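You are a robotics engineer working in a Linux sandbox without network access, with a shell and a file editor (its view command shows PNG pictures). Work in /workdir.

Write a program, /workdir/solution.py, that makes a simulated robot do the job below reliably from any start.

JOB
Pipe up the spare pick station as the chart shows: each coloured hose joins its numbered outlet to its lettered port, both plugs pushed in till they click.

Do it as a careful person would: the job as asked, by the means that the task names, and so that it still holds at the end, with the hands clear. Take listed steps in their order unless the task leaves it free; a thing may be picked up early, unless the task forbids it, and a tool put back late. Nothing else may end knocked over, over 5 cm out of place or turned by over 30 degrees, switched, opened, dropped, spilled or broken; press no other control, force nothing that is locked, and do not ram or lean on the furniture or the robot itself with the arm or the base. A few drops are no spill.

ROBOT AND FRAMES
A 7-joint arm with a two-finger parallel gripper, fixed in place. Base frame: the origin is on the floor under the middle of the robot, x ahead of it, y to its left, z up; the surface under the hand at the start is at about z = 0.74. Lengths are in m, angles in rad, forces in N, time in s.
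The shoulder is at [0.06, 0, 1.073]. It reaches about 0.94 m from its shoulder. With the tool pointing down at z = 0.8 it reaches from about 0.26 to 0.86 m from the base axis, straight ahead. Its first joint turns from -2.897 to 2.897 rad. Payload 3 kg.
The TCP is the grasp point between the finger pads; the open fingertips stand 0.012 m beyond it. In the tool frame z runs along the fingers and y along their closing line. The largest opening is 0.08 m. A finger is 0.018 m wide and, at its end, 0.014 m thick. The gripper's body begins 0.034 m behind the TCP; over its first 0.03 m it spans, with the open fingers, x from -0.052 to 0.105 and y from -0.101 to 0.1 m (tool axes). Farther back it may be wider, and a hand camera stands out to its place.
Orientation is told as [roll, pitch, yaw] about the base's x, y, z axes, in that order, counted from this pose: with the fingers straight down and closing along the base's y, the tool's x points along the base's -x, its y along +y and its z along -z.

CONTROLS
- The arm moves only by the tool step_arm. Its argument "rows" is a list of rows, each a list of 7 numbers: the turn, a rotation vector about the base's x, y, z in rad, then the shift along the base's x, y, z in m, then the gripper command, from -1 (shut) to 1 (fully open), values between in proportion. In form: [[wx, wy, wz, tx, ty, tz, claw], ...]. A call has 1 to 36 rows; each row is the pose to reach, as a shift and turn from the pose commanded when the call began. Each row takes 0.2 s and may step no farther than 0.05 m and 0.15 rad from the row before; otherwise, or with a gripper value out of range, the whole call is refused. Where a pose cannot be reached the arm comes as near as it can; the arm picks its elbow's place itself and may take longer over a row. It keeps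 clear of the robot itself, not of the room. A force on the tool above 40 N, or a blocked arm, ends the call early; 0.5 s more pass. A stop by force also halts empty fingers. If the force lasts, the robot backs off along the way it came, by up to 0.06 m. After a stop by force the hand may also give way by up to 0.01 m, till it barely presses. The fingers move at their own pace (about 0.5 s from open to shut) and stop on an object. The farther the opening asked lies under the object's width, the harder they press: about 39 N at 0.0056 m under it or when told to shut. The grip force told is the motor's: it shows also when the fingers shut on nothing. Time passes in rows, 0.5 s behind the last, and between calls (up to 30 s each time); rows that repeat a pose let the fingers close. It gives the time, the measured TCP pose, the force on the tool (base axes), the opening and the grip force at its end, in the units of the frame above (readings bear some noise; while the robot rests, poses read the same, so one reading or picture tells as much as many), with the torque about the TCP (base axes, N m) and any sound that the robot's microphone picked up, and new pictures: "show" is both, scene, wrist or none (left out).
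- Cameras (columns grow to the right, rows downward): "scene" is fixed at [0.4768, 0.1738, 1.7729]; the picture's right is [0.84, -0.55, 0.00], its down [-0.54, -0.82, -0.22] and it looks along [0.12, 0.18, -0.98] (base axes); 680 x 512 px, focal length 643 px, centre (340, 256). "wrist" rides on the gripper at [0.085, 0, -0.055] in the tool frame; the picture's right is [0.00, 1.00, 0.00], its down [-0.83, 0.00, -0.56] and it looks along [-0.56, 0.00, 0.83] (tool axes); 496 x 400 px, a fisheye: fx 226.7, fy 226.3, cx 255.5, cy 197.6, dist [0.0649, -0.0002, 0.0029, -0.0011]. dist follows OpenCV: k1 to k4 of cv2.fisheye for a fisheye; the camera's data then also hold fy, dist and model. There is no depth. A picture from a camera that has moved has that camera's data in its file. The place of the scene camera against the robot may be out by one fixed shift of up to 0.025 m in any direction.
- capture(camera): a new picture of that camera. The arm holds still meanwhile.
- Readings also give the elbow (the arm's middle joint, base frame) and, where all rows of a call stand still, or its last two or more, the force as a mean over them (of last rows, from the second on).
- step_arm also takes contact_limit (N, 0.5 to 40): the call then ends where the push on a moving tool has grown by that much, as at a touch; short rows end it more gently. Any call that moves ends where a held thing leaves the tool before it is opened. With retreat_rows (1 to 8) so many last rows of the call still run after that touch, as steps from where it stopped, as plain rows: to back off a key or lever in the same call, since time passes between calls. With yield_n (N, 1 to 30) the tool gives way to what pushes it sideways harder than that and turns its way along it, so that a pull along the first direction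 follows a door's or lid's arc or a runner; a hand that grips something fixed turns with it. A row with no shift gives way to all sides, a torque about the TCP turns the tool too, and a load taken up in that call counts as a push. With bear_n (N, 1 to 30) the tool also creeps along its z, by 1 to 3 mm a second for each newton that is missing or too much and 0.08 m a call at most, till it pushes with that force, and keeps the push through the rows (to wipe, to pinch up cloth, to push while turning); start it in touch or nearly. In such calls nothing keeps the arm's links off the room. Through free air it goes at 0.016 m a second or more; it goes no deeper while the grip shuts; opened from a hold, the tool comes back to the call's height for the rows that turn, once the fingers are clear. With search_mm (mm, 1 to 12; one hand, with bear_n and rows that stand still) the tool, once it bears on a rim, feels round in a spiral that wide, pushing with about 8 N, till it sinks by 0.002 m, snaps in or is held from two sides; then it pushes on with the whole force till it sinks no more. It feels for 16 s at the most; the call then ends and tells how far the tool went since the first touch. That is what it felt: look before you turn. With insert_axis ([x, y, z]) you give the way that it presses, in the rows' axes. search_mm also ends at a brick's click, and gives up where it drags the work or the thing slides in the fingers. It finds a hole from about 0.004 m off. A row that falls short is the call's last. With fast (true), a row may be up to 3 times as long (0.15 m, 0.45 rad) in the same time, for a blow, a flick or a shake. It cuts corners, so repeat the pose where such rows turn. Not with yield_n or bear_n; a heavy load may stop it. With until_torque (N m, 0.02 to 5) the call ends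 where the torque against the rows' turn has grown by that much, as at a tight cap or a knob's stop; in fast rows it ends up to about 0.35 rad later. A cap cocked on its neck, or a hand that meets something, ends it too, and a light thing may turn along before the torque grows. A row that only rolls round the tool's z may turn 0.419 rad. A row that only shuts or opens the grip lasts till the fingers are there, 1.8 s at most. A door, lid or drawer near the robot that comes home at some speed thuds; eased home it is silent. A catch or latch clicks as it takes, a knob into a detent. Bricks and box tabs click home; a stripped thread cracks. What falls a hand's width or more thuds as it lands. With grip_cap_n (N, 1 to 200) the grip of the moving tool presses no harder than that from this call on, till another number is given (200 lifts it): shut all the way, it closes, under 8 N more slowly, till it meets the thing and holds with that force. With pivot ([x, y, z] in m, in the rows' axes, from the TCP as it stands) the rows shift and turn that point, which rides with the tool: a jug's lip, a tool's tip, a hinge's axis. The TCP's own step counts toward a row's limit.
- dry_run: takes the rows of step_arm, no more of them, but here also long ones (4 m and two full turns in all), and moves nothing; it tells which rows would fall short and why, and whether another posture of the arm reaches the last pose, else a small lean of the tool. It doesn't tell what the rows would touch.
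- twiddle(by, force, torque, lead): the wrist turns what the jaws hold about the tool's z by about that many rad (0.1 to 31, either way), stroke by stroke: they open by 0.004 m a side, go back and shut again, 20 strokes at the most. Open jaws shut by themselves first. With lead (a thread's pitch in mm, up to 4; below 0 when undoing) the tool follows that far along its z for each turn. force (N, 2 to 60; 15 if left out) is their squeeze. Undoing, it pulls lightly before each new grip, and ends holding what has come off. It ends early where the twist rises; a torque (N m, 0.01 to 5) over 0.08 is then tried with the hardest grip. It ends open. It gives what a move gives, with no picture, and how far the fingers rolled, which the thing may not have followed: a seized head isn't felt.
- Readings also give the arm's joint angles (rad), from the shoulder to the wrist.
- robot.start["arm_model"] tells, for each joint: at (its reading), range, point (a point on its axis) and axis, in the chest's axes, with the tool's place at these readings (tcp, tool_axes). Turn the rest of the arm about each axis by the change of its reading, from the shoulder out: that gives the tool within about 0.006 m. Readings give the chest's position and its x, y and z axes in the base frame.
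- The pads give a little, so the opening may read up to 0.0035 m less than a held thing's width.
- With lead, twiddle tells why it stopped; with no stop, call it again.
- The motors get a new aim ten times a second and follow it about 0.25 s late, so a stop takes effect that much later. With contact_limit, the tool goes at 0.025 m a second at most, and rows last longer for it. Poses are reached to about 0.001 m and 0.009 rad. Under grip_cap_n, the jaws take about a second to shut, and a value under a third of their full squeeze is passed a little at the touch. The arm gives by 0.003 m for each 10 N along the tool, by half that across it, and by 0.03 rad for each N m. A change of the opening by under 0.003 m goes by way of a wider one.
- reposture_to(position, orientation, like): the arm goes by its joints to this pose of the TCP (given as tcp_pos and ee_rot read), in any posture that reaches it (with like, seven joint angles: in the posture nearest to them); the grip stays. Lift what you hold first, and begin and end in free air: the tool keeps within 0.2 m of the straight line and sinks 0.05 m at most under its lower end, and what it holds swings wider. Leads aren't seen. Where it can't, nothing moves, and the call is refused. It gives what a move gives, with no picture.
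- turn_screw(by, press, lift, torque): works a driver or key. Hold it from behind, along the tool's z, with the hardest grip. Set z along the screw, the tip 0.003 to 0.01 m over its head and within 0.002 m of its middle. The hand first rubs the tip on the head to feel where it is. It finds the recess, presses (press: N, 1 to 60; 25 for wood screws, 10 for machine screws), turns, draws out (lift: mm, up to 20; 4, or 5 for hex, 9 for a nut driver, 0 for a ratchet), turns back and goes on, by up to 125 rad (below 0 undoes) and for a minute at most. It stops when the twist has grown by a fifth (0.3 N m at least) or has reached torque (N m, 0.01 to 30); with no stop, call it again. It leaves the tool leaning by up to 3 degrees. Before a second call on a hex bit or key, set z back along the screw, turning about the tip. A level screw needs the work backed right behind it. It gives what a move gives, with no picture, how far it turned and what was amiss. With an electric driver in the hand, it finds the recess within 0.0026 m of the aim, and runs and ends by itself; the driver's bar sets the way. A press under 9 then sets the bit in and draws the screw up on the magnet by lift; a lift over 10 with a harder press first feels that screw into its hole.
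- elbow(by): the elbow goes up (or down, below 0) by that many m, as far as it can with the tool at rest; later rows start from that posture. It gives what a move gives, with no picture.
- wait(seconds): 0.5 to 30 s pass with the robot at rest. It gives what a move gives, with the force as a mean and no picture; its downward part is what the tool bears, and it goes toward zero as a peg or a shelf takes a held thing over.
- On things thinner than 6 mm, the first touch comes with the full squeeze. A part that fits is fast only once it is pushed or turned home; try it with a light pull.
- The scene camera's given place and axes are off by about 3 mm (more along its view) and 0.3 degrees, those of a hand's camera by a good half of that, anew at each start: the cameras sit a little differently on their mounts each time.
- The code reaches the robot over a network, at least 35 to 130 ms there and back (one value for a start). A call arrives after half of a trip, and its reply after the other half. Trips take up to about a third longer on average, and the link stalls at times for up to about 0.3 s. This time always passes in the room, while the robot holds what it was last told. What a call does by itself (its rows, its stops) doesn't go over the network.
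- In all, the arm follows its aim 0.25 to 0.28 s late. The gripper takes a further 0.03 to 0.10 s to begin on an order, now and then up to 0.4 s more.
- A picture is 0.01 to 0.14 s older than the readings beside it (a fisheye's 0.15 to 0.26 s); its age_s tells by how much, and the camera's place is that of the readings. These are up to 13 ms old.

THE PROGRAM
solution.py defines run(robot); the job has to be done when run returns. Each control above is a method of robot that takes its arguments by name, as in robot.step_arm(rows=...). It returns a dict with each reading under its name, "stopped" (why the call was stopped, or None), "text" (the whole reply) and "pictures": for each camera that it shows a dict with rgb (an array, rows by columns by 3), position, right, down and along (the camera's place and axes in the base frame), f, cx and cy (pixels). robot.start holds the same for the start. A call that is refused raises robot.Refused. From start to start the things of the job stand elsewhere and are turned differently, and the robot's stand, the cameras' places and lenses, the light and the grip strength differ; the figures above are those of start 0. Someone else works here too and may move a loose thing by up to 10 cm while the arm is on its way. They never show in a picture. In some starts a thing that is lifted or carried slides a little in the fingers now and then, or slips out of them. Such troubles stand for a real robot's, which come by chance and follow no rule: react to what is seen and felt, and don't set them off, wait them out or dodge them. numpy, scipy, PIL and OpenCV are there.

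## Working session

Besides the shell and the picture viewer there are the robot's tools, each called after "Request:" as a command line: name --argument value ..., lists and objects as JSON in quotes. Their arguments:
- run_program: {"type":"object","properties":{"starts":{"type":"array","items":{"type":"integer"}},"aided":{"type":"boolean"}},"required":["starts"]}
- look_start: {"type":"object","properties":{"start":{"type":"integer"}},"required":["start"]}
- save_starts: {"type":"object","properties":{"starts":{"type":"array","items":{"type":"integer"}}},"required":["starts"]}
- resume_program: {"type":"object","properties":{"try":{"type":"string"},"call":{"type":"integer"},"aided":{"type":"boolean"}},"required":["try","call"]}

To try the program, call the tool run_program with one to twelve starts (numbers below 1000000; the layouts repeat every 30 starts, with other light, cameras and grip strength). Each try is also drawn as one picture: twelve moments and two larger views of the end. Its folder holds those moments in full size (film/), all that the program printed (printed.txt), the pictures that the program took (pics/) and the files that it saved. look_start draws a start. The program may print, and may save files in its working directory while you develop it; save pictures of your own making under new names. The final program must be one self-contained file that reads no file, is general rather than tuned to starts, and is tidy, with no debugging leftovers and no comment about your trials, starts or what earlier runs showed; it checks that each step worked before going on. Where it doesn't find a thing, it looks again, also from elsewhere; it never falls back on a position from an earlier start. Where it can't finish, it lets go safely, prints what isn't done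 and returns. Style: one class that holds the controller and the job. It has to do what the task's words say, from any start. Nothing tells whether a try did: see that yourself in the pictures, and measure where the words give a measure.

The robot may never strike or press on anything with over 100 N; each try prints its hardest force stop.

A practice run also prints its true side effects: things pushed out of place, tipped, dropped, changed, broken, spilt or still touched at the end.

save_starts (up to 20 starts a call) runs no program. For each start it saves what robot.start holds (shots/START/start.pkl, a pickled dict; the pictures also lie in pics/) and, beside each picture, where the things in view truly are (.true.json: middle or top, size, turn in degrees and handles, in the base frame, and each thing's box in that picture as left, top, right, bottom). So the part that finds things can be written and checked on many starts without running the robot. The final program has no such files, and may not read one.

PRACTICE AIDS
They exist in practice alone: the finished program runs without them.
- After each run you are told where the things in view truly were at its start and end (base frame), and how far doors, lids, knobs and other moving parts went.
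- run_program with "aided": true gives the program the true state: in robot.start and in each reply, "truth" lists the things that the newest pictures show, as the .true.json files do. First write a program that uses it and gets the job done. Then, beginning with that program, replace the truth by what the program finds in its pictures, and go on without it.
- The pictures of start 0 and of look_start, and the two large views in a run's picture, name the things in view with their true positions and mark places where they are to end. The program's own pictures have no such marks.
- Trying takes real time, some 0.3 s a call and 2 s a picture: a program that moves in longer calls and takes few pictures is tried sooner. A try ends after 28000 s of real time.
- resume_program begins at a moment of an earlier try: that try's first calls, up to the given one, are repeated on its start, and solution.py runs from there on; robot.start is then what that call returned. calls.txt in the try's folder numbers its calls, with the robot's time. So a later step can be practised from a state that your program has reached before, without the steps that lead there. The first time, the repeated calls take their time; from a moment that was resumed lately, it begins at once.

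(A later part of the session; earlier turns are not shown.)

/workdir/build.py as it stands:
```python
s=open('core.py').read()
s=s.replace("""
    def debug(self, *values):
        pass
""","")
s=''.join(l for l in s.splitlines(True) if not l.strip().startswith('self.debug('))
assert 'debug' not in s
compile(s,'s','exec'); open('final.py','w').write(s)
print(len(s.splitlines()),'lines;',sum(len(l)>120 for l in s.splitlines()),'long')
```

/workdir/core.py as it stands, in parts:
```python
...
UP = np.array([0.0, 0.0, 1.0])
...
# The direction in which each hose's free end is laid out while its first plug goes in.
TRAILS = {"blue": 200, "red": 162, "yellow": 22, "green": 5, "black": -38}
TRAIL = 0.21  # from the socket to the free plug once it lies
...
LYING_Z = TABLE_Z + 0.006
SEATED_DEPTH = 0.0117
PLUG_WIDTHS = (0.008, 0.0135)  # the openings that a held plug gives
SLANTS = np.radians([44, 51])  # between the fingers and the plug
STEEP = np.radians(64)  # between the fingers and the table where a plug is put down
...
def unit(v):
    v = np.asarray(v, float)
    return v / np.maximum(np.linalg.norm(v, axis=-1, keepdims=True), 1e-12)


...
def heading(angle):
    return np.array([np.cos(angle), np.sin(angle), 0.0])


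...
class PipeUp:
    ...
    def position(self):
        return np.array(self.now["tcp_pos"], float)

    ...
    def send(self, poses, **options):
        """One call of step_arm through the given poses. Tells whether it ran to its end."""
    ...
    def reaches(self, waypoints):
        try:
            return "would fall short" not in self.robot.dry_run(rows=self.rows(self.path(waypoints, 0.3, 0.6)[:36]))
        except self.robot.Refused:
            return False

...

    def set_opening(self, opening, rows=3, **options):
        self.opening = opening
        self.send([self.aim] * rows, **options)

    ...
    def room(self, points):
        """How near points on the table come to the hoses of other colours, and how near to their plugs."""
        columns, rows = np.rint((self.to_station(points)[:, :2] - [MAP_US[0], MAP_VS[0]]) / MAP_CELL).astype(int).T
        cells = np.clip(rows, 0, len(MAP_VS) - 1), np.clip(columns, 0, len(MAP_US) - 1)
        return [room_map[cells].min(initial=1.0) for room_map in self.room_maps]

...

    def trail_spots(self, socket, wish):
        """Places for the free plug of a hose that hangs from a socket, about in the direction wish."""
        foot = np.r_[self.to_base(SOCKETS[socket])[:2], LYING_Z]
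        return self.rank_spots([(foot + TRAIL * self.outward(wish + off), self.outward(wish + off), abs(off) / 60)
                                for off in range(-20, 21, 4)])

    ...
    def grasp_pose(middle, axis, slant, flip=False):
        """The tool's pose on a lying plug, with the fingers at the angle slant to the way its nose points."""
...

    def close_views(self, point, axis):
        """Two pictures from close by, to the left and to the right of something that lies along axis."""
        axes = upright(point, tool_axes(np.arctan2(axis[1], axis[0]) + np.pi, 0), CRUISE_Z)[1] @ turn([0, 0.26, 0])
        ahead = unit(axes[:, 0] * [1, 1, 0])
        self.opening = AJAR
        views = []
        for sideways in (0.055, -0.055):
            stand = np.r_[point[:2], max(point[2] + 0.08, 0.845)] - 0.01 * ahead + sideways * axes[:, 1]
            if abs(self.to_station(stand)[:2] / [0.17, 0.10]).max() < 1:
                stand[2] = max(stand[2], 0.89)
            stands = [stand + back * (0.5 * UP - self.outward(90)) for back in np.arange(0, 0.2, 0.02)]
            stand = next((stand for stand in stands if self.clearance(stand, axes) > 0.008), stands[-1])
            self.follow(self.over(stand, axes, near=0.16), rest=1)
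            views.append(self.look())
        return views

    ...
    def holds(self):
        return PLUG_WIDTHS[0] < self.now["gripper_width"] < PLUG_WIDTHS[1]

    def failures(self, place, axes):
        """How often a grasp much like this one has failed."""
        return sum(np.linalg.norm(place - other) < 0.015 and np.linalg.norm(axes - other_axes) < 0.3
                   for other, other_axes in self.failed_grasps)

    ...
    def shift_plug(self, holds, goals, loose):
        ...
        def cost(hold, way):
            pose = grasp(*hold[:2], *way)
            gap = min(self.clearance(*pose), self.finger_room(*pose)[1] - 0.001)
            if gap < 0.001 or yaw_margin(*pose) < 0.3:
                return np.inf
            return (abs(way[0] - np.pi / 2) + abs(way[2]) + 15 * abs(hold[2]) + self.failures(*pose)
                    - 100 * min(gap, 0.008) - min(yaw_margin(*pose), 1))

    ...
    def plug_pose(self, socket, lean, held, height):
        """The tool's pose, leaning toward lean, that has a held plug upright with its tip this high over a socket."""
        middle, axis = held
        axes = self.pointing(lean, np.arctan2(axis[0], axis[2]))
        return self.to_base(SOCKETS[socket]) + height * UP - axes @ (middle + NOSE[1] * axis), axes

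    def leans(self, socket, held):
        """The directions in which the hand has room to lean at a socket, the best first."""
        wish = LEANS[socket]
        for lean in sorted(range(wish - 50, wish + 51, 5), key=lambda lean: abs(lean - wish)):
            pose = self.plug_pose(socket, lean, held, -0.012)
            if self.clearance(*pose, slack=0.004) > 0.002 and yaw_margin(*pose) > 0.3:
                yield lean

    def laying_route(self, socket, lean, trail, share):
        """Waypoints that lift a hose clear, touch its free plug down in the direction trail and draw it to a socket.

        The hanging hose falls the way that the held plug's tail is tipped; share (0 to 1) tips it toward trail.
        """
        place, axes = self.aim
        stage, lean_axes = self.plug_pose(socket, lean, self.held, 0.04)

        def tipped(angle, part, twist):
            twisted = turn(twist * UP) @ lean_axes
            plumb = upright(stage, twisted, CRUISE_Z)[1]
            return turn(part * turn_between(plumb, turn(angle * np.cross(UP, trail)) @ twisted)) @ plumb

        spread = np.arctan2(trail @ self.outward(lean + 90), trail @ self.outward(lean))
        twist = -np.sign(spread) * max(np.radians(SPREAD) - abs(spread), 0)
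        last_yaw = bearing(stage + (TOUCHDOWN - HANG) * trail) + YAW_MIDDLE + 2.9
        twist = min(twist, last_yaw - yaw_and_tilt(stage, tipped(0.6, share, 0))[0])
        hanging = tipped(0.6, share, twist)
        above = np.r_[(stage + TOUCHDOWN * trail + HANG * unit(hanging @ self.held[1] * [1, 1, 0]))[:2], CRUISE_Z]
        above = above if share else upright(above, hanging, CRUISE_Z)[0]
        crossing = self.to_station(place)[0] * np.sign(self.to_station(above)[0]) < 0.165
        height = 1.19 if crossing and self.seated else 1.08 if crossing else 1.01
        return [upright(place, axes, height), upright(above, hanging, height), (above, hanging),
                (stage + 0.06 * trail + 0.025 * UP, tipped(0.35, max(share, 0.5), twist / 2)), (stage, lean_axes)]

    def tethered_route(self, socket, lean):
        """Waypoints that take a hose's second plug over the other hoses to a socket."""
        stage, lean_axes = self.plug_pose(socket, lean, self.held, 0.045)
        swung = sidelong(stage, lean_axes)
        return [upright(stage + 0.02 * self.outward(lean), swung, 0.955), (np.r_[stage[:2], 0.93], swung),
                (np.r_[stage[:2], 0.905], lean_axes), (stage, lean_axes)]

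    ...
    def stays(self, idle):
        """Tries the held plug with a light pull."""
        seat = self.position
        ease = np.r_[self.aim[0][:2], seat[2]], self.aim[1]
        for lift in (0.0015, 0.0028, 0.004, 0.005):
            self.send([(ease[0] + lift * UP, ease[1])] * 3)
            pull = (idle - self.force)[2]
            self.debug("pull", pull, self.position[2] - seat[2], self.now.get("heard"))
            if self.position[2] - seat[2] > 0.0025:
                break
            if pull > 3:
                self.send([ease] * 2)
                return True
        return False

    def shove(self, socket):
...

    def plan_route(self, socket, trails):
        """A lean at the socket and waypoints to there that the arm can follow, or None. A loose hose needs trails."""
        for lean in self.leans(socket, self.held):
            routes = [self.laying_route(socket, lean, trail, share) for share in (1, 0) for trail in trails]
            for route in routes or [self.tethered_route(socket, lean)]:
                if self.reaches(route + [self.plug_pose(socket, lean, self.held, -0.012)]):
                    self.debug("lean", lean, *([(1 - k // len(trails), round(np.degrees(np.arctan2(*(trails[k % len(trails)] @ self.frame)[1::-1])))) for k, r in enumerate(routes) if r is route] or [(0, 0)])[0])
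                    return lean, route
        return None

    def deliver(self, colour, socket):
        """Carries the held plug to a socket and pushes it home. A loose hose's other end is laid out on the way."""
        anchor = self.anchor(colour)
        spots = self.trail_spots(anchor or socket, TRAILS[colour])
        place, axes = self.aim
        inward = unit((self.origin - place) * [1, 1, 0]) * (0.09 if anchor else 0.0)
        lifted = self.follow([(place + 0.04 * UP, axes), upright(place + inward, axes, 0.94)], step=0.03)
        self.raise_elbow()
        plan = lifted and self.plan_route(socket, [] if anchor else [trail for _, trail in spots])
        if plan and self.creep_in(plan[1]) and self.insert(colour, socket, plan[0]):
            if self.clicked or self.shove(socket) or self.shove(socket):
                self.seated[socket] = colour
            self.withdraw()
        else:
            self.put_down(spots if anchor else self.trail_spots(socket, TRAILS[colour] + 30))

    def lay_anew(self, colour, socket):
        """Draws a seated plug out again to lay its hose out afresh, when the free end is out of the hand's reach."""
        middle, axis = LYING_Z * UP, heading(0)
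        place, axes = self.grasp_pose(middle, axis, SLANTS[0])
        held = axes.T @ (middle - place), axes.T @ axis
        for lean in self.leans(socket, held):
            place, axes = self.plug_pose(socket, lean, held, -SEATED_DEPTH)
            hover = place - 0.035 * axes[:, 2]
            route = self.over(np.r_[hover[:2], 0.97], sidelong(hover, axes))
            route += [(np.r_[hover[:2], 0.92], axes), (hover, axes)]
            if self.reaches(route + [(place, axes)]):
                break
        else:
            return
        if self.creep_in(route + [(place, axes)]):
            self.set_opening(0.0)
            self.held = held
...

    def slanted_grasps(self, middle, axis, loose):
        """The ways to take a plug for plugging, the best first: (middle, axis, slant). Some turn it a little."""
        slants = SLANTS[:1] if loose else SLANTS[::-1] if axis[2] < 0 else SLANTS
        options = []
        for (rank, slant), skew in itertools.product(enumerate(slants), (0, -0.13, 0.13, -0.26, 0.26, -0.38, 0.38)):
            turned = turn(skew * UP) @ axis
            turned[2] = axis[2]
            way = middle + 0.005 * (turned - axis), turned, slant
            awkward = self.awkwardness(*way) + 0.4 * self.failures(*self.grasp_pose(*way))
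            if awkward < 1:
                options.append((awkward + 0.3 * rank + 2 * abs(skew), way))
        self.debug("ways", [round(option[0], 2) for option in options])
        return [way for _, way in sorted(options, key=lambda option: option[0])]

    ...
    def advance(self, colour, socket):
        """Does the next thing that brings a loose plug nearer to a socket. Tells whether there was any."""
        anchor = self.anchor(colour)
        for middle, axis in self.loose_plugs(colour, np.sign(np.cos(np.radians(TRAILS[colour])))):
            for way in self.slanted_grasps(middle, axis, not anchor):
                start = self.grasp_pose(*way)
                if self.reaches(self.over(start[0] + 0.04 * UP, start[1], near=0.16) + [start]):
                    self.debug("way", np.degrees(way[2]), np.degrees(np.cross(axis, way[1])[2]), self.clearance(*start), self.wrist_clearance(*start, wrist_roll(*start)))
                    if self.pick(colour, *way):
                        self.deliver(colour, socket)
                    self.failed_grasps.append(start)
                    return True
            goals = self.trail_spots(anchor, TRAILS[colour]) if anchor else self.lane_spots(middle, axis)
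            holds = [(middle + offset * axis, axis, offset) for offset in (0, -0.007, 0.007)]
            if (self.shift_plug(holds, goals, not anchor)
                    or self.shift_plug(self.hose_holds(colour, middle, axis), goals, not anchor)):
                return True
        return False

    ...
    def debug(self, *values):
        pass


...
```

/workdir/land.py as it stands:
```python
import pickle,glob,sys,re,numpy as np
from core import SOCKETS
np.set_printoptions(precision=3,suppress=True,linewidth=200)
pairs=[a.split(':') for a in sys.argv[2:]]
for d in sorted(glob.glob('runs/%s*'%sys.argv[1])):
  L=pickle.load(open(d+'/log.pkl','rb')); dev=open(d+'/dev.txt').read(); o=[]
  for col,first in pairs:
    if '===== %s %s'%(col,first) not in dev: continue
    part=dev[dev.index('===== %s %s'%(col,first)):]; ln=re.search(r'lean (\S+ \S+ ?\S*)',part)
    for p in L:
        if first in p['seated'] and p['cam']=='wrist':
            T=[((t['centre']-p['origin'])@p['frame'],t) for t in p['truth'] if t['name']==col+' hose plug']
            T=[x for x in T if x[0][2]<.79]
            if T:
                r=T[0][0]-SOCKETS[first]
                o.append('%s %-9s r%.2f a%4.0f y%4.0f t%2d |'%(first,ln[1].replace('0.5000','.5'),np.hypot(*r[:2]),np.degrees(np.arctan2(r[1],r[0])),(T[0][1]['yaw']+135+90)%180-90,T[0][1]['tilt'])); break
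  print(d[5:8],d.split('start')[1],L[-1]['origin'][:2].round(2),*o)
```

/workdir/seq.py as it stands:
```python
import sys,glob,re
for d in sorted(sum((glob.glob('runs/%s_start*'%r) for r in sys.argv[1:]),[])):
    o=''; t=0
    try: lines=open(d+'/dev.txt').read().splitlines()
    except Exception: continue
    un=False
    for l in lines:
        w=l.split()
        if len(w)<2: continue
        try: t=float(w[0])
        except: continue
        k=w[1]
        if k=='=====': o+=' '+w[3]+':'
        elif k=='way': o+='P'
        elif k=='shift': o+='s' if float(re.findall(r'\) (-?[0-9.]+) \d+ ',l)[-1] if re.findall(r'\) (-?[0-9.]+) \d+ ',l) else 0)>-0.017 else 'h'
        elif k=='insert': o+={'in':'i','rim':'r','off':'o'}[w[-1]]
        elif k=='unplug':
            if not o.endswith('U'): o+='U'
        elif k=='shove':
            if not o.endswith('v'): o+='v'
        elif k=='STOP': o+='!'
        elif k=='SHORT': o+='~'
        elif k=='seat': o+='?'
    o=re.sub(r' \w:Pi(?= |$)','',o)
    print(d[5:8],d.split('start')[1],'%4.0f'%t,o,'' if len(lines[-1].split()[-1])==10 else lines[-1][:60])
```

```bash
cd /workdir && python3 - <<'EOF'
s=open('core.py').read()
def rep(a,b,n=1):
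    global s
    assert s.count(a)==n,(a,s.count(a))
    s=s.replace(a,b)
rep('SLANTS = np.radians([44, 51])  # between the fingers and the plug','SLANTS = np.radians([44, 51, 40])  # between the fingers and the plug; the last is for sockets at the end of the reach')
rep('"yellow": 22,','"yellow": 34,')
rep('''    def trail_spots(self, socket, wish):
        """Places for the free plug of a hose that hangs from a socket, about in the direction wish."""''','''    def trail_spots(self, socket, wish, within):
        """Places for the free plug of a hose that hangs from a socket, within so many degrees of the direction wish."""''')
rep('for off in range(-20, 21, 4)])','for off in range(-within, within + 1, 4)])')
rep('spots = self.trail_spots(anchor or socket, TRAILS[colour])','spots = self.trail_spots(anchor or socket, TRAILS[colour], 32 if anchor else 20)')
rep('self.trail_spots(socket, TRAILS[colour] + 30))','self.trail_spots(socket, TRAILS[colour] + 30, 20))')
rep('self.trail_spots(anchor, TRAILS[colour]) if anchor','self.trail_spots(anchor, TRAILS[colour], 32) if anchor')
# second hose between the fingers
rep('''            return (abs(way[0] - np.pi / 2) + abs(way[2]) + 15 * abs(hold[2]) + self.failures(*pose)
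''','''            crowded = np.interp(self.room([hold[0]])[0], [0.004, 0.016], [3, 0])
            return (abs(way[0] - np.pi / 2) + abs(way[2]) + 15 * abs(hold[2]) + crowded + self.failures(*pose)
''')
# pull test
rep('''        """Tries the held plug with a light pull."""
        seat = self.position
        ease = np.r_[self.aim[0][:2], seat[2]], self.aim[1]
        for lift in (0.0015, 0.0028, 0.004, 0.005):
            self.send([(ease[0] + lift * UP, ease[1])] * 3)
            pull = (idle - self.force)[2]
            self.debug("pull", pull, self.position[2] - seat[2], self.now.get("heard"))
            if self.position[2] - seat[2] > 0.0025:
                break
            if pull > 3:
                self.send([ease] * 2)
                return True
        return False
''','''        """Tries the held plug with a light pull, and presses it back down if it holds."""
        seat = self.position[2]
        for lift in (seat + 0.001 - self.aim[0][2], *[0.0008] * 6):
            self.nudge(lift)
            self.debug("pull", (idle - self.force)[2], self.position[2] - seat, self.now.get("heard"))
            if self.position[2] - seat > 0.0025:
                break
            if (idle - self.force)[2] > 3:
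                self.nudge(-0.0045)
                self.debug("back", (self.force - idle)[2], self.position[2] - seat)
                self.nudge(0.0025)
                self.debug("eased", (self.force - idle)[2], self.position[2] - seat)
                return True
        return False
''')
rep('''    def set_opening(self, opening, rows=3, **options):''','''    def nudge(self, rise):
        self.send([(self.aim[0] + rise * UP, self.aim[1])] * 3)

    def set_opening(self, opening, rows=3, **options):''')
# routes take the hold
rep('def laying_route(self, socket, lean, trail, share):','def laying_route(self, socket, lean, held, trail, share):')
rep('self.plug_pose(socket, lean, self.held, 0.04)','self.plug_pose(socket, lean, held, 0.04)')
rep('HANG * unit(hanging @ self.held[1] * [1, 1, 0])','HANG * unit(hanging @ held[1] * [1, 1, 0])')
rep('def tethered_route(self, socket, lean):','def tethered_route(self, socket, lean, held):')
rep('self.plug_pose(socket, lean, self.held, 0.045)','self.plug_pose(socket, lean, held, 0.045)')
rep('''    def plan_route(self, socket, trails):''','''    def plan_route(self, socket, held, trails=()):''')
rep('''        for lean in self.leans(socket, self.held):
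            routes = [self.laying_route(socket, lean, trail, share) for share in (1, 0) for trail in trails]
            for route in routes or [self.tethered_route(socket, lean)]:
                if self.reaches(route + [self.plug_pose(socket, lean, self.held, -0.012)]):''','''        for lean in self.leans(socket, held):
            routes = [self.laying_route(socket, lean, held, trail, share) for share in (1, 0) for trail in trails]
            for route in routes or [self.tethered_route(socket, lean, held)]:
                if self.reaches(route + [self.plug_pose(socket, lean, held, -0.012)]):''')
rep('self.plan_route(socket, [] if anchor','self.plan_route(socket, self.held, [] if anchor')
rep('''        middle, axis = LYING_Z * UP, heading(0)
        place, axes = self.grasp_pose(middle, axis, SLANTS[0])
        held = axes.T @ (middle - place), axes.T @ axis
        for lean in self.leans(socket, held):
            place, axes = self.plug_pose(socket, lean, held, -SEATED_DEPTH)''','''        held = self.plain_hold(self.slants(socket)[0])
        for lean in self.leans(socket, held):
            place, axes = self.plug_pose(socket, lean, held, -SEATED_DEPTH)''')
rep('''    def close_views(self, point, axis):''','''    def plain_hold(self, slant):
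        """Where a plug sits in the tool frame when it is taken as intended: its middle and its axis."""
        middle, axis = LYING_Z * UP, heading(0)
        place, axes = self.grasp_pose(middle, axis, slant)
        return axes.T @ (middle - place), axes.T @ axis

    def close_views(self, point, axis):''')
rep('''    def deliver(self, colour, socket):''','''    def slants(self, socket):
        """The slants at which the arm can bring a plug to a socket, the best first."""
        return [slant for slant in SLANTS if self.plan_route(socket, self.plain_hold(slant))] or list(SLANTS)

    def deliver(self, colour, socket):''')
rep('''    def slanted_grasps(self, middle, axis, loose):
        """The ways to take a plug for plugging, the best first: (middle, axis, slant). Some turn it a little."""
        slants = SLANTS[:1] if loose else SLANTS[::-1] if axis[2] < 0 else SLANTS
''','''    def slanted_grasps(self, middle, axis, slants):
        """The ways to take a plug for plugging, the best first: (middle, axis, slant). Some turn it a little."""
        slants = sorted(slants, reverse=True) if axis[2] < 0 else slants
''')
rep('''            for way in self.slanted_grasps(middle, axis, not anchor):''','''            for way in self.slanted_grasps(middle, axis, self.slants(socket)[:2 if anchor else 1]):''')
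open('core.py','w').write(s)
EOF
grep -n "debug(\"lean\"" core.py | cut -c1-80
python3 - <<'EOF'
import re
s=open('/workdir/core.py').read()
s=s.replace('''                    self.debug("lean", lean,''','''                    self.debug("lean" if held is self.held else "try", lean,''')
open('/workdir/core.py','w').write(s)
EOF
python3 build.py; cp sol_dev.py solution.py; cat sol_dev.py
```

```text
1111:                    self.debug("lean", lean, *([(1 - k // len(trails), roun
1241 lines; 0 long
import sys; sys.path.insert(0,'/workdir')
from dev import Dev
import traceback
def run(robot):
    a=Dev(robot)
    try: a.run(); a.look('scene')
    except Exception: a.note(traceback.format_exc()[-600:])
    finally: a.save()
```

Request:
run_program --starts '[60,50,62,90,63,65,68,71,73,74,75,76]' --aided true

```text
start 60: the program ran to its end; ended at 818 s after 863 calls; force stops 0; side effects: none; picture: runs/038_start60/film.png
truly, at the start (base frame, m): blue air hose middle [0.406, 0.483, 0.745]; blue hose plug middle [0.499, 0.589, 0.746], turned -42.0 degrees; blue hose plug middle [0.332, 0.363, 0.746], turned -29.0 degrees; red air hose middle [0.821, 0.116, 0.743]; red hose plug middle [0.902, 0.232, 0.746], turned -37.0 degrees; red hose plug middle [0.733, 0.005, 0.746], turned -37.0 degrees; green air hose middle [0.384, 0.62, 0.743]; green hose plug middle [0.488, 0.716, 0.746], turned -45.0 degrees; green hose plug middle [0.287, 0.517, 0.746], turned -45.0 degrees; yellow air hose middle [0.749, 0.232, 0.743]; yellow hose plug middle [0.816, 0.357, 0.746], turned -30.0 degrees; yellow hose plug middle [0.673, 0.113, 0.746], turned -30.0 degrees; black air hose middle [0.459, 0.516, 0.743]; black hose plug middle [0.593, 0.562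, 0.746], turned -67.0 degrees; black hose plug middle [0.326, 0.466, 0.746], turned -71.0 degrees
truly, at the end (base frame, m): blue air hose middle [0.498, 0.401, 0.857]; blue hose plug middle [0.494, 0.345, 0.806], turned -115.0 degrees; blue hose plug middle [0.561, 0.419, 0.808], turned 112.0 degrees; red air hose middle [0.517, 0.408, 0.871]; red hose plug middle [0.455, 0.384, 0.806], turned -113.0 degrees; red hose plug middle [0.589, 0.391, 0.808], turned 112.0 degrees; green air hose middle [0.59, 0.291, 0.842]; green hose plug middle [0.617, 0.363, 0.808], turned 13.0 degrees; green hose plug middle [0.624, 0.214, 0.802], turned 7.0 degrees; yellow air hose middle [0.614, 0.308, 0.872]; yellow hose plug middle [0.646, 0.334, 0.808], turned -60.0 degrees; yellow hose plug middle [0.596, 0.243, 0.803], turned -8.0 degrees; black air hose middle [0.606, 0.321, 0.868]; black hose plug middle [0.547, 0.292, 0.8], turned 128.0 degrees; black hose plug middle [0.673, 0.306, 0.808], turned 86.0 degrees
All five hoses are plugged in at both ends.

start 50: the program ran to its end; ended at 701 s after 441 calls; force stops 0; side effects: none; picture: runs/038_start50/film.png
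truly, at the start (base frame, m): blue air hose middle [0.386, 0.371, 0.743]; blue hose plug middle [0.489, 0.468, 0.746], turned -45.0 degrees; blue hose plug middle [0.289, 0.268, 0.746], turned -45.0 degrees; red air hose middle [0.775, -0.02, 0.743]; red hose plug middle [0.855, 0.096, 0.746], turned -37.0 degrees; red hose plug middle [0.686, -0.131, 0.746], turned -37.0 degrees; green air hose middle [0.332, 0.476, 0.743]; green hose plug middle [0.44, 0.568, 0.746], turned -48.0 degrees; green hose plug middle [0.231, 0.377, 0.746], turned -48.0 degrees; yellow air hose middle [0.72, 0.069, 0.743]; yellow hose plug middle [0.827, 0.162, 0.746], turned -51.0 degrees; yellow hose plug middle [0.607, -0.016, 0.746], turned -51.0 degrees; black air hose middle [0.334, 0.394, 0.743]; black hose plug middle [0.427, 0.501, 0.746], turned -39.0 degrees; black hose plug middle [0.248, 0.281, 0.746], turned -39.0 degrees
truly, at the end (base frame, m): blue air hose middle [0.428, 0.259, 0.857]; blue hose plug middle [0.423, 0.204, 0.805], turned -123.0 degrees; blue hose plug middle [0.49, 0.278, 0.809], turned 112.0 degrees; red air hose middle [0.45, 0.251, 0.877]; red hose plug middle [0.518, 0.25, 0.808], turned -67.0 degrees; red hose plug middle [0.385, 0.242, 0.806], turned 35.0 degrees; green air hose middle [0.52, 0.147, 0.846]; green hose plug middle [0.546, 0.221, 0.808], turned 23.0 degrees; green hose plug middle [0.554, 0.073, 0.802], turned 8.0 degrees; yellow air hose middle [0.56, 0.155, 0.877]; yellow hose plug middle [0.575, 0.193, 0.808], turned -24.0 degrees; yellow hose plug middle [0.525, 0.101, 0.802], turned -8.0 degrees; black air hose middle [0.541, 0.131, 0.845]; black hose plug middle [0.475, 0.15, 0.8], turned 172.0 degrees; black hose plug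 middle [0.603, 0.165, 0.809], turned 112.0 degrees
All five hoses are plugged in at both ends.

start 62: the program ran to its end; ended at 874 s after 601 calls; force stops 0; side effects: none; picture: runs/038_start62/film.png
truly, at the start (base frame, m): blue air hose middle [0.305, 0.445, 0.743]; blue hose plug middle [0.412, 0.538, 0.746], turned -47.0 degrees; blue hose plug middle [0.205, 0.345, 0.746], turned -47.0 degrees; red air hose middle [0.746, 0.161, 0.743]; red hose plug middle [0.811, 0.287, 0.746], turned -29.0 degrees; red hose plug middle [0.672, 0.04, 0.746], turned -29.0 degrees; green air hose middle [0.233, 0.512, 0.743]; green hose plug middle [0.343, 0.602, 0.746], turned -49.0 degrees; green hose plug middle [0.129, 0.416, 0.746], turned -49.0 degrees; yellow air hose middle [0.605, 0.145, 0.743]; yellow hose plug middle [0.698, 0.252, 0.746], turned -43.0 degrees; yellow hose plug middle [0.506, 0.044, 0.746], turned -43.0 degrees; black air hose middle [0.283, 0.489, 0.743]; black hose plug middle [0.38, 0.592, 0.746], turned -41.0 degrees; black hose plug middle [0.193, 0.38, 0.746], turned -41.0 degrees; piping chart middle [0.678, 0.516, 0.873], turned -52.0 degrees
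truly, at the end (base frame, m): blue air hose middle [0.356, 0.332, 0.854]; blue hose plug middle [0.352, 0.275, 0.806], turned -115.0 degrees; blue hose plug middle [0.419, 0.349, 0.808], turned 113.0 degrees; red air hose middle [0.38, 0.327, 0.876]; red hose plug middle [0.313, 0.314, 0.806], turned -109.0 degrees; red hose plug middle [0.448, 0.32, 0.808], turned 111.0 degrees; green air hose middle [0.459, 0.227, 0.835]; green hose plug middle [0.475, 0.292, 0.808], turned 23.0 degrees; green hose plug middle [0.483, 0.144, 0.802], turned 8.0 degrees; yellow air hose middle [0.471, 0.228, 0.818]; yellow hose plug middle [0.504, 0.264, 0.808], turned -66.0 degrees; yellow hose plug middle [0.455, 0.172, 0.802], turned -7.0 degrees; black air hose middle [0.462, 0.249, 0.868]; black hose plug middle [0.406, 0.222, 0.8], turned 129.0 degrees; black hose plug middle [0.532, 0.235, 0.809], turned 113.0 degrees
All five hoses are plugged in at both ends.

start 90: the program ran to its end; ended at 818 s after 836 calls; force stops 0; side effects: none; picture: runs/038_start90/film.png
truly, at the start (base frame, m): blue air hose middle [0.406, 0.483, 0.745]; blue hose plug middle [0.499, 0.589, 0.746], turned -42.0 degrees; blue hose plug middle [0.332, 0.363, 0.746], turned -29.0 degrees; red air hose middle [0.821, 0.116, 0.743]; red hose plug middle [0.902, 0.232, 0.746], turned -37.0 degrees; red hose plug middle [0.733, 0.005, 0.746], turned -37.0 degrees; green air hose middle [0.384, 0.62, 0.743]; green hose plug middle [0.488, 0.716, 0.746], turned -45.0 degrees; green hose plug middle [0.287, 0.517, 0.746], turned -45.0 degrees; yellow air hose middle [0.749, 0.232, 0.743]; yellow hose plug middle [0.816, 0.357, 0.746], turned -30.0 degrees; yellow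 hose plug middle [0.673, 0.113, 0.746], turned -30.0 degrees; black air hose middle [0.459, 0.516, 0.743]; black hose plug middle [0.593, 0.562, 0.746], turned -67.0 degrees; black hose plug middle [0.326, 0.466, 0.746], turned -71.0 degrees
truly, at the end (base frame, m): blue air hose middle [0.499, 0.404, 0.858]; blue hose plug middle [0.494, 0.346, 0.807], turned -117.0 degrees; blue hose plug middle [0.561, 0.419, 0.808], turned 112.0 degrees; red air hose middle [0.519, 0.408, 0.87]; red hose plug middle [0.455, 0.384, 0.806], turned -139.0 degrees; red hose plug middle [0.589, 0.391, 0.808], turned 112.0 degrees; green air hose middle [0.59, 0.29, 0.839]; green hose plug middle [0.617, 0.363, 0.809], turned 7.0 degrees; green hose plug middle [0.625, 0.214, 0.802], turned 8.0 degrees; yellow air hose middle [0.621, 0.307, 0.875]; yellow hose plug middle [0.645, 0.335, 0.808], turned -75.0 degrees; yellow hose plug middle [0.596, 0.243, 0.802], turned -7.0 degrees; black air hose middle [0.601, 0.292, 0.873]; black hose plug middle [0.547, 0.293, 0.8], turned 129.0 degrees; black hose plug middle [0.674, 0.306, 0.808], turned 87.0 degrees
All five hoses are plugged in at both ends.

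start 63: the program ran to its end; ended at 788 s after 585 calls; force stops 0; side effects: none; picture: runs/038_start63/film.png
truly, at the start (base frame, m): blue air hose middle [0.372, 0.508, 0.743]; blue hose plug middle [0.479, 0.601, 0.746], turned -47.0 degrees; blue hose plug middle [0.271, 0.409, 0.746], turned -47.0 degrees; red air hose middle [0.744, 0.153, 0.743]; red hose plug middle [0.829, 0.267, 0.746], turned -39.0 degrees; red hose plug middle [0.651, 0.046, 0.746], turned -39.0 degrees; green air hose middle [0.428, 0.66, 0.743]; green hose plug middle [0.543, 0.742, 0.746], turned -53.0 degrees; green hose plug middle [0.319, 0.57, 0.746], turned -53.0 degrees; yellow air hose middle [0.702, 0.197, 0.743]; yellow hose plug middle [0.789, 0.309, 0.746], turned -40.0 degrees; yellow hose plug middle [0.608, 0.092, 0.746], turned -40.0 degrees; black air hose middle [0.421, 0.581, 0.743]; black hose plug middle [0.54, 0.658, 0.746], turned -55.0 degrees; black hose plug middle [0.307, 0.497, 0.746], turned -55.0 degrees
truly, at the end (base frame, m): blue air hose middle [0.432, 0.399, 0.858]; blue hose plug middle [0.423, 0.345, 0.806], turned -153.0 degrees; blue hose plug middle [0.49, 0.419, 0.809], turned 112.0 degrees; red air hose middle [0.451, 0.393, 0.876]; red hose plug middle [0.384, 0.384, 0.806], turned -108.0 degrees; red hose plug middle [0.518, 0.391, 0.808], turned 112.0 degrees; green air hose middle [0.532, 0.294, 0.865]; green hose plug middle [0.547, 0.363, 0.808], turned 23.0 degrees; green hose plug middle [0.554, 0.215, 0.802], turned 8.0 degrees; yellow air hose middle [0.552, 0.299, 0.877]; yellow hose plug middle [0.575, 0.335, 0.808], turned -33.0 degrees; yellow hose plug middle [0.525, 0.243, 0.802],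 turned -7.0 degrees; black air hose middle [0.539, 0.33, 0.858]; black hose plug middle [0.476, 0.292, 0.8], turned 127.0 degrees; black hose plug middle [0.603, 0.306, 0.808], turned 112.0 degrees
All five hoses are plugged in at both ends.

start 65: the program ran to its end; ended at 794 s after 517 calls; force stops 0; side effects: none; picture: runs/038_start65/film.png
truly, at the start (base frame, m): blue air hose middle [0.345, 0.383, 0.743]; blue hose plug middle [0.463, 0.462, 0.746], turned -54.0 degrees; blue hose plug middle [0.233, 0.297, 0.746], turned -54.0 degrees; red air hose middle [0.648, 0.07, 0.743]; red hose plug middle [0.691, 0.204, 0.746], turned -23.0 degrees; red hose plug middle [0.597, -0.062, 0.746], turned -21.0 degrees; green air hose middle [0.263, 0.497, 0.743]; green hose plug middle [0.364, 0.597, 0.746], turned -43.0 degrees; green hose plug middle [0.169, 0.391, 0.746], turned -43.0 degrees; yellow air hose middle [0.676, 0.046, 0.744]; yellow hose plug middle [0.783, 0.132, 0.746], turned -41.0 degrees; yellow hose plug middle [0.544, 0.008, 0.746], turned -81.0 degrees; black air hose middle [0.254, 0.413, 0.743]; black hose plug middle [0.374, 0.488, 0.746], turned -56.0 degrees; black hose plug middle [0.14, 0.33, 0.746], turned -56.0 degrees
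truly, at the end (base frame, m): blue air hose middle [0.359, 0.26, 0.856]; blue hose plug middle [0.352, 0.204, 0.806], turned -111.0 degrees; blue hose plug middle [0.42, 0.278, 0.808], turned 112.0 degrees; red air hose middle [0.38, 0.254, 0.877]; red hose plug middle [0.313, 0.243, 0.806], turned -109.0 degrees; red hose plug middle [0.448, 0.25, 0.808], turned 112.0 degrees; green air hose middle [0.453, 0.149, 0.855]; green hose plug middle [0.476, 0.221, 0.808], turned 23.0 degrees; green hose plug middle [0.483, 0.073, 0.802], turned 8.0 degrees; yellow air hose middle [0.487, 0.153, 0.879]; yellow hose plug middle [0.505, 0.193, 0.808], turned 68.0 degrees; yellow hose plug middle [0.455, 0.102, 0.803], turned -98.0 degrees; black air hose middle [0.462, 0.14, 0.868]; black hose plug middle [0.406, 0.151, 0.8], turned 128.0 degrees; black hose plug middle [0.532, 0.165, 0.808], turned 113.0 degrees
All five hoses are plugged in at both ends.

start 68: the program ran to its end; ended at 822 s after 523 calls; force stops 0; side effects: none; picture: runs/038_start68/film.png
truly, at the start (base frame, m): blue air hose middle [0.334, 0.316, 0.743]; blue hose plug middle [0.436, 0.415, 0.746], turned -44.0 degrees; blue hose plug middle [0.24, 0.211, 0.746], turned -44.0 degrees; red air hose middle [0.716, -0.065, 0.743]; red hose plug middle [0.796, 0.051, 0.746], turned -37.0 degrees; red hose plug middle [0.627, -0.176, 0.746], turned -37.0 degrees; green air hose middle [0.284, 0.419, 0.743]; green hose plug middle [0.397, 0.504, 0.746], turned -51.0 degrees; green hose plug middle [0.177, 0.326, 0.746], turned -51.0 degrees; yellow air hose middle [0.63, 0.035, 0.743]; yellow hose plug middle [0.721, 0.144, 0.746], turned -41.0 degrees; yellow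 hose plug middle [0.533, -0.068, 0.746], turned -41.0 degrees; black air hose middle [0.295, 0.366, 0.743]; black hose plug middle [0.403, 0.458, 0.746], turned -47.0 degrees; black hose plug middle [0.194, 0.267, 0.746], turned -48.0 degrees; folded teal t-shirt middle [0.079, 0.642, 0.788], turned -45.0 degrees
truly, at the end (base frame, m): blue air hose middle [0.393, 0.224, 0.861]; blue hose plug middle [0.387, 0.168, 0.806], turned -127.0 degrees; blue hose plug middle [0.455, 0.243, 0.808], turned 112.0 degrees; red air hose middle [0.412, 0.217, 0.876]; red hose plug middle [0.483, 0.214, 0.808], turned -68.0 degrees; red hose plug middle [0.349, 0.207, 0.806], turned 32.0 degrees; green air hose middle [0.485, 0.114, 0.847]; green hose plug middle [0.511, 0.186, 0.808], turned 21.0 degrees; green hose plug middle [0.518, 0.038, 0.802], turned 7.0 degrees; yellow air hose middle [0.52, 0.125, 0.876]; yellow hose plug middle [0.54, 0.158, 0.808], turned -66.0 degrees; yellow hose plug middle [0.49, 0.066, 0.802], turned -8.0 degrees; black air hose middle [0.507, 0.096, 0.844]; black hose plug middle [0.441, 0.116, 0.8], turned 129.0 degrees; black hose plug middle [0.568, 0.129, 0.808], turned 113.0 degrees
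All five hoses are plugged in at both ends.

start 71: the program ran to its end; ended at 736 s after 487 calls; force stops 0; side effects: none; picture: runs/038_start71/film.png
truly, at the start (base frame, m): blue air hose middle [0.384, 0.383, 0.743]; blue hose plug middle [0.506, 0.455, 0.746], turned -60.0 degrees; blue hose plug middle [0.269, 0.301, 0.746], turned -57.0 degrees; red air hose middle [0.762, 0.052, 0.743]; red hose plug middle [0.844, 0.168, 0.746], turned -37.0 degrees; red hose plug middle [0.673, -0.058, 0.746], turned -37.0 degrees; green air hose middle [0.307, 0.512, 0.743]; green hose plug middle [0.407, 0.611, 0.746], turned -43.0 degrees; green hose plug middle [0.213, 0.406, 0.746], turned -44.0 degrees; yellow air hose middle [0.641, 0.079, 0.743]; yellow hose plug middle [0.701, 0.207, 0.746], turned -27.0 degrees; yellow hose plug middle [0.573, -0.045, 0.746], turned -27.0 degrees; black air hose middle [0.348, 0.502, 0.743]; black hose plug middle [0.449, 0.602, 0.746], turned -43.0 degrees; black hose plug middle [0.255, 0.396, 0.746], turned -43.0 degrees; piping chart middle [0.695, 0.493, 0.873], turned -45.0 degrees
truly, at the end (base frame, m): blue air hose middle [0.403, 0.297, 0.867]; blue hose plug middle [0.388, 0.239, 0.806], turned -158.0 degrees; blue hose plug middle [0.455, 0.313, 0.808], turned 112.0 degrees; red air hose middle [0.411, 0.307, 0.865]; red hose plug middle [0.349, 0.278, 0.806], turned -139.0 degrees; red hose plug middle [0.483, 0.285, 0.808], turned 109.0 degrees; green air hose middle [0.494, 0.185, 0.865]; green hose plug middle [0.511, 0.257, 0.809], turned 19.0 degrees; green hose plug middle [0.518, 0.109, 0.802], turned 9.0 degrees; yellow air hose middle [0.525, 0.19, 0.878]; yellow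 hose plug middle [0.54, 0.229, 0.809], turned -35.0 degrees; yellow hose plug middle [0.49, 0.137, 0.802], turned -8.0 degrees; black air hose middle [0.497, 0.175, 0.869]; black hose plug middle [0.441, 0.186, 0.8], turned 128.0 degrees; black hose plug middle [0.567, 0.2, 0.809], turned 112.0 degrees
All five hoses are plugged in at both ends.

start 73: the program ran to its end; ended at 671 s after 472 calls; force stops 0; side effects: none; picture: runs/038_start73/film.png
truly, at the start (base frame, m): blue air hose middle [0.46, 0.516, 0.743]; blue hose plug middle [0.564, 0.612, 0.746], turned -45.0 degrees; blue hose plug middle [0.363, 0.413, 0.746], turned -45.0 degrees; red air hose middle [0.81, 0.118, 0.743]; red hose plug middle [0.879, 0.242, 0.746], turned -31.0 degrees; red hose plug middle [0.733, 0.0, 0.746], turned -31.0 degrees; green air hose middle [0.347, 0.538, 0.744]; green hose plug middle [0.454, 0.631, 0.746], turned -46.0 degrees; green hose plug middle [0.247, 0.439, 0.746], turned -47.0 degrees; yellow air hose middle [0.731, 0.15, 0.743]; yellow hose plug middle [0.791, 0.278, 0.746], turned -27.0 degrees; yellow hose plug middle [0.662, 0.026, 0.746], turned -27.0 degrees; black air hose middle [0.403, 0.576, 0.743]; black hose plug middle [0.481, 0.694, 0.746], turned -31.0 degrees; black hose plug middle [0.334, 0.452, 0.746], turned -32.0 degrees; folded teal t-shirt middle [0.15, 0.783, 0.788], turned -45.0 degrees
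truly, at the end (base frame, m): blue air hose middle [0.461, 0.367, 0.854]; blue hose plug middle [0.458, 0.31, 0.806], turned -117.0 degrees; blue hose plug middle [0.525, 0.384, 0.809], turned 112.0 degrees; red air hose middle [0.486, 0.372, 0.872]; red hose plug middle [0.419, 0.349, 0.807], turned -148.0 degrees; red hose plug middle [0.554, 0.356, 0.808], turned 113.0 degrees; green air hose middle [0.553, 0.253, 0.829]; green hose plug middle [0.582, 0.327, 0.808], turned 26.0 degrees; green hose plug middle [0.588, 0.179, 0.802], turned 8.0 degrees; yellow air hose middle [0.595, 0.258, 0.877]; yellow hose plug middle [0.61, 0.299, 0.808], turned 13.0 degrees; yellow hose plug middle [0.561, 0.207, 0.802], turned -6.0 degrees; black air hose middle [0.577, 0.236, 0.838]; black hose plug middle [0.512, 0.257, 0.801], turned 143.0 degrees; black hose plug middle [0.638, 0.271, 0.808], turned 113.0 degrees
All five hoses are plugged in at both ends.

start 74: the program ran to its end; ended at 884 s after 566 calls; force stops 0; side effects: none; picture: runs/038_start74/film.png
truly, at the start (base frame, m): blue air hose middle [0.385, 0.509, 0.743]; blue hose plug middle [0.487, 0.607, 0.746], turned -44.0 degrees; blue hose plug middle [0.289, 0.404, 0.746], turned -44.0 degrees; red air hose middle [0.745, 0.133, 0.743]; red hose plug middle [0.863, 0.211, 0.746], turned -59.0 degrees; red hose plug middle [0.622, 0.064, 0.746], turned -59.0 degrees; green air hose middle [0.345, 0.65, 0.743]; green hose plug middle [0.447, 0.748, 0.746], turned -44.0 degrees; green hose plug middle [0.25, 0.545, 0.746], turned -44.0 degrees; yellow air hose middle [0.687, 0.217, 0.743]; yellow hose plug middle [0.774, 0.328, 0.746], turned -40.0 degrees; yellow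 hose plug middle [0.593, 0.111, 0.746], turned -40.0 degrees; black air hose middle [0.347, 0.555, 0.743]; black hose plug middle [0.432, 0.669, 0.746], turned -35.0 degrees; black hose plug middle [0.27, 0.436, 0.746], turned -35.0 degrees
truly, at the end (base frame, m): blue air hose middle [0.431, 0.409, 0.851]; blue hose plug middle [0.423, 0.345, 0.806], turned -153.0 degrees; blue hose plug middle [0.49, 0.419, 0.808], turned 111.0 degrees; red air hose middle [0.444, 0.421, 0.856]; red hose plug middle [0.384, 0.385, 0.806], turned -110.0 degrees; red hose plug middle [0.518, 0.391, 0.808], turned 113.0 degrees; green air hose middle [0.525, 0.294, 0.857]; green hose plug middle [0.546, 0.363, 0.809], turned -23.0 degrees; green hose plug middle [0.554, 0.214, 0.802], turned 7.0 degrees; yellow air hose middle [0.554, 0.303, 0.876]; yellow hose plug middle [0.575, 0.335, 0.808], turned -63.0 degrees; yellow hose plug middle [0.526, 0.243, 0.802], turned -8.0 degrees; black air hose middle [0.534, 0.28, 0.869]; black hose plug middle [0.476, 0.293, 0.801], turned 126.0 degrees; black hose plug middle [0.603, 0.306, 0.808], turned 111.0 degrees
All five hoses are plugged in at both ends.

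start 75: the program ran to its end; ended at 744 s after 511 calls; force stops 0; side effects: none; picture: runs/038_start75/film.png
truly, at the start (base frame, m): blue air hose middle [0.436, 0.503, 0.743]; blue hose plug middle [0.538, 0.601, 0.746], turned -44.0 degrees; blue hose plug middle [0.34, 0.398, 0.746], turned -44.0 degrees; red air hose middle [0.803, 0.12, 0.743]; red hose plug middle [0.902, 0.221, 0.746], turned -47.0 degrees; red hose plug middle [0.696, 0.027, 0.746], turned -47.0 degrees; green air hose middle [0.359, 0.582, 0.743]; green hose plug middle [0.467, 0.675, 0.746], turned -47.0 degrees; green hose plug middle [0.258, 0.483, 0.746], turned -48.0 degrees; yellow air hose middle [0.706, 0.151, 0.743]; yellow hose plug middle [0.789, 0.266, 0.746], turned -38.0 degrees; yellow hose plug middle [0.615, 0.043, 0.746], turned -38.0 degrees; black air hose middle [0.354, 0.51, 0.743]; black hose plug middle [0.466, 0.595, 0.746], turned -51.0 degrees; black hose plug middle [0.247, 0.417, 0.746], turned -51.0 degrees
truly, at the end (base frame, m): blue air hose middle [0.464, 0.367, 0.859]; blue hose plug middle [0.458, 0.31, 0.806], turned -115.0 degrees; blue hose plug middle [0.526, 0.384, 0.808], turned 114.0 degrees; red air hose middle [0.484, 0.368, 0.874]; red hose plug middle [0.419, 0.349, 0.806], turned -151.0 degrees; red hose plug middle [0.553, 0.356, 0.808], turned 113.0 degrees; green air hose middle [0.557, 0.254, 0.851]; green hose plug middle [0.582, 0.327, 0.808], turned 23.0 degrees; green hose plug middle [0.589, 0.179, 0.802], turned 8.0 degrees; yellow air hose middle [0.592, 0.259, 0.878]; yellow hose plug middle [0.61, 0.299, 0.808], turned 18.0 degrees; yellow hose plug middle [0.561, 0.207, 0.802], turned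 -7.0 degrees; black air hose middle [0.573, 0.298, 0.849]; black hose plug middle [0.512, 0.257, 0.8], turned 171.0 degrees; black hose plug middle [0.639, 0.271, 0.808], turned 112.0 degrees
All five hoses are plugged in at both ends.

start 76: the program ran to its end; ended at 739 s after 449 calls; force stops 0; side effects: none; picture: runs/038_start76/film.png
truly, at the start (base frame, m): blue air hose middle [0.332, 0.375, 0.743]; blue hose plug middle [0.421, 0.486, 0.746], turned -37.0 degrees; blue hose plug middle [0.242, 0.266, 0.746], turned -46.0 degrees; red air hose middle [0.67, -0.03, 0.743]; red hose plug middle [0.732, 0.098, 0.746], turned -28.0 degrees; red hose plug middle [0.6, -0.152, 0.746], turned -28.0 degrees; green air hose middle [0.299, 0.505, 0.743]; green hose plug middle [0.403, 0.6, 0.746], turned -45.0 degrees; green hose plug middle [0.201, 0.402, 0.746], turned -46.0 degrees; yellow air hose middle [0.609, 0.07, 0.743]; yellow hose plug middle [0.694, 0.184, 0.746], turned -39.0 degrees; yellow hose plug middle [0.517, -0.037, 0.746], turned -39.0 degrees; black air hose middle [0.368, 0.433, 0.746]; black hose plug middle [0.5, 0.478, 0.746], turned -74.0 degrees; black hose plug middle [0.255, 0.352, 0.746], turned -49.0 degrees
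truly, at the end (base frame, m): blue air hose middle [0.359, 0.262, 0.859]; blue hose plug middle [0.352, 0.204, 0.806], turned -115.0 degrees; blue hose plug middle [0.419, 0.278, 0.808], turned 112.0 degrees; red air hose middle [0.379, 0.25, 0.876]; red hose plug middle [0.448, 0.25, 0.808], turned -69.0 degrees; red hose plug middle [0.313, 0.243, 0.806], turned 51.0 degrees; green air hose middle [0.451, 0.149, 0.854]; green hose plug middle [0.476, 0.221, 0.808], turned 22.0 degrees; green hose plug middle [0.483, 0.073, 0.802], turned 7.0 degrees; yellow air hose middle [0.488, 0.155, 0.877]; yellow hose plug middle [0.504, 0.193, 0.807], turned -31.0 degrees; yellow hose plug middle [0.455, 0.101, 0.802], turned -8.0 degrees; black air hose middle [0.462, 0.141, 0.87]; black hose plug middle [0.405, 0.151, 0.8], turned 79.0 degrees; black hose plug middle [0.532, 0.165, 0.808], turned 159.0 degrees
All five hoses are plugged in at both ends.
```

```bash
cd /workdir && cp core.py core_v10.py && python3 seq.py 038; grep -h "leant\|STOP\|REFUSED\|Trace" runs/038*/dev.txt | cut -c1-150; for k in pull back eased; do echo -n "$k: "; grep -h " $k " runs/038_start*/dev.txt | awk '{printf "%d\n", ($3<0?$3-0.5:$3+0.5)}' | sort -n | uniq -c | awk '{printf "%s:%s ",$2,$1}'; echo; done; python3 land.py 038 green:E yellow:D black:5
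```

```text
038 50  698  1:sPi 2:~Pi B:Prri 
038 60  815  2:Pi~ A:PPi D:sPi E:sPi 3:sPi~ 4:Pi~ 5:Pi~ 
038 62  871  1:sPi D:sPi E:sPi 3:hPrri C:sPi 
038 63  784  1:sPi D:sPi E:Prrrri 3:PPi C:PPi 
038 65  790  A:PPi E:s!Pi 
038 68  819  1:sPi D:sPi E:sPi 3:PPi 4:Piv 
038 71  733  1:sPi E:sPi 4:PPi 
038 73  668  3:PPi~ 4:P~Pi~ 5:Pi~ 
038 74  881  1:sPi D:sPi E:sPi 3:sPi 
038 75  742  2:Prri E:sPi 3:Pi~ 4:P~oPi~ 5:Pi~ C:Piv 
038 76  736  1:sPi B:Prri D:sPi 
038 90  815  1:Pi~ 2:Pi~ D:sPrri E:sPi 3:PsPi~ 4:Pi~ 5:Pi~ 
 452.0    STOP stopped in row 2: the force on the tool changed by as much as was asked; the commanded pose now lies on the ro
pull: -4:5 -3:3 -2:2 -1:21 0:41 1:20 2:37 3:67 4:26 5:29 6:23 7:7 8:4 
back: 0:1 2:3 3:10 4:12 5:18 6:20 7:13 8:13 9:12 10:6 11:5 12:4 13:2 15:1 
eased: -5:2 -4:2 -3:1 -2:7 -1:19 0:26 1:18 2:15 3:18 4:8 5:3 6:1 
038 50 [0.51 0.19] E 300 1 -15 r0.16 a  16 y -22 t90 | D 285 1 14  r0.21 a  30 y  16 t74 | 5 45 1 -34  r0.21 a -51 y -21 t75 |
038 60 [0.58 0.33] E 300 1 -15 r0.14 a  32 y -27 t87 | D 285 1 14  r0.19 a  34 y  -5 t88 | 5 20 1 -46  r0.19 a -55 y -37 t73 |
038 62 [0.44 0.26] E 300 1 -15 r0.15 a  29 y -51 t83 | D 285 1 14  r0.20 a  25 y   5 t74 | 5 45 1 -18  r0.19 a -41 y  -9 t88 |
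038 63 [0.51 0.33] E 300 1 -15 r0.16 a  30 y  -8 t90 | D 285 1 14  r0.19 a  36 y  -5 t90 | 5 45 1 -34  r0.16 a -16 y  21 t90 |
038 65 [0.44 0.19] E 300 1 -15 r0.13 a  32 y -25 t88 | D 285 1 14  r0.19 a  36 y   4 t89 | 5 45 1 -22  r0.16 a -48 y   7 t55 |
038 68 [0.48 0.15] E 300 1 -15 r0.16 a  18 y -16 t90 | D 285 1 14  r0.21 a  40 y  22 t76 | 5 45 1 -30  r0.20 a -49 y -23 t81 |
038 71 [0.48 0.22] E 300 1 -15 r0.14 a  27 y -30 t88 | D 285 1 14  r0.20 a  35 y  14 t74 | 5 45 1 -26  r0.16 a -52 y   0 t55 |
038 73 [0.55 0.29] E 300 1 -15 r0.14 a  20 y -24 t90 | D 285 1 14  r0.19 a  31 y  -8 t90 | 5 45 1 -38  r0.19 a -42 y  -7 t74 |
038 74 [0.51 0.33] E 300 1 -15 r0.18 a  34 y  19 t88 | D 285 1 14  r0.20 a  35 y  12 t74 | 5 45 1 -34  r0.18 a -63 y -14 t52 |
038 75 [0.55 0.29] E 300 1 -15 r0.15 a  22 y -22 t90 | D 285 1 14  r0.19 a  47 y  21 t82 | 5 45 1 -42  r0.20 a -56 y -32 t72 |
038 76 [0.44 0.19] E 300 1 -15 r0.15 a  14 y -23 t90 | D 285 1 14  r0.21 a  38 y  23 t75 | 5 45 1 -22  r0.16 a -54 y -65 t57 |
038 90 [0.58 0.33] E 300 1 -15 r0.16 a  24 y -14 t90 | D 285 1 14  r0.21 a  37 y  19 t74 | 5 20 1 -46  r0.17 a -73 y -27 t54 |
```

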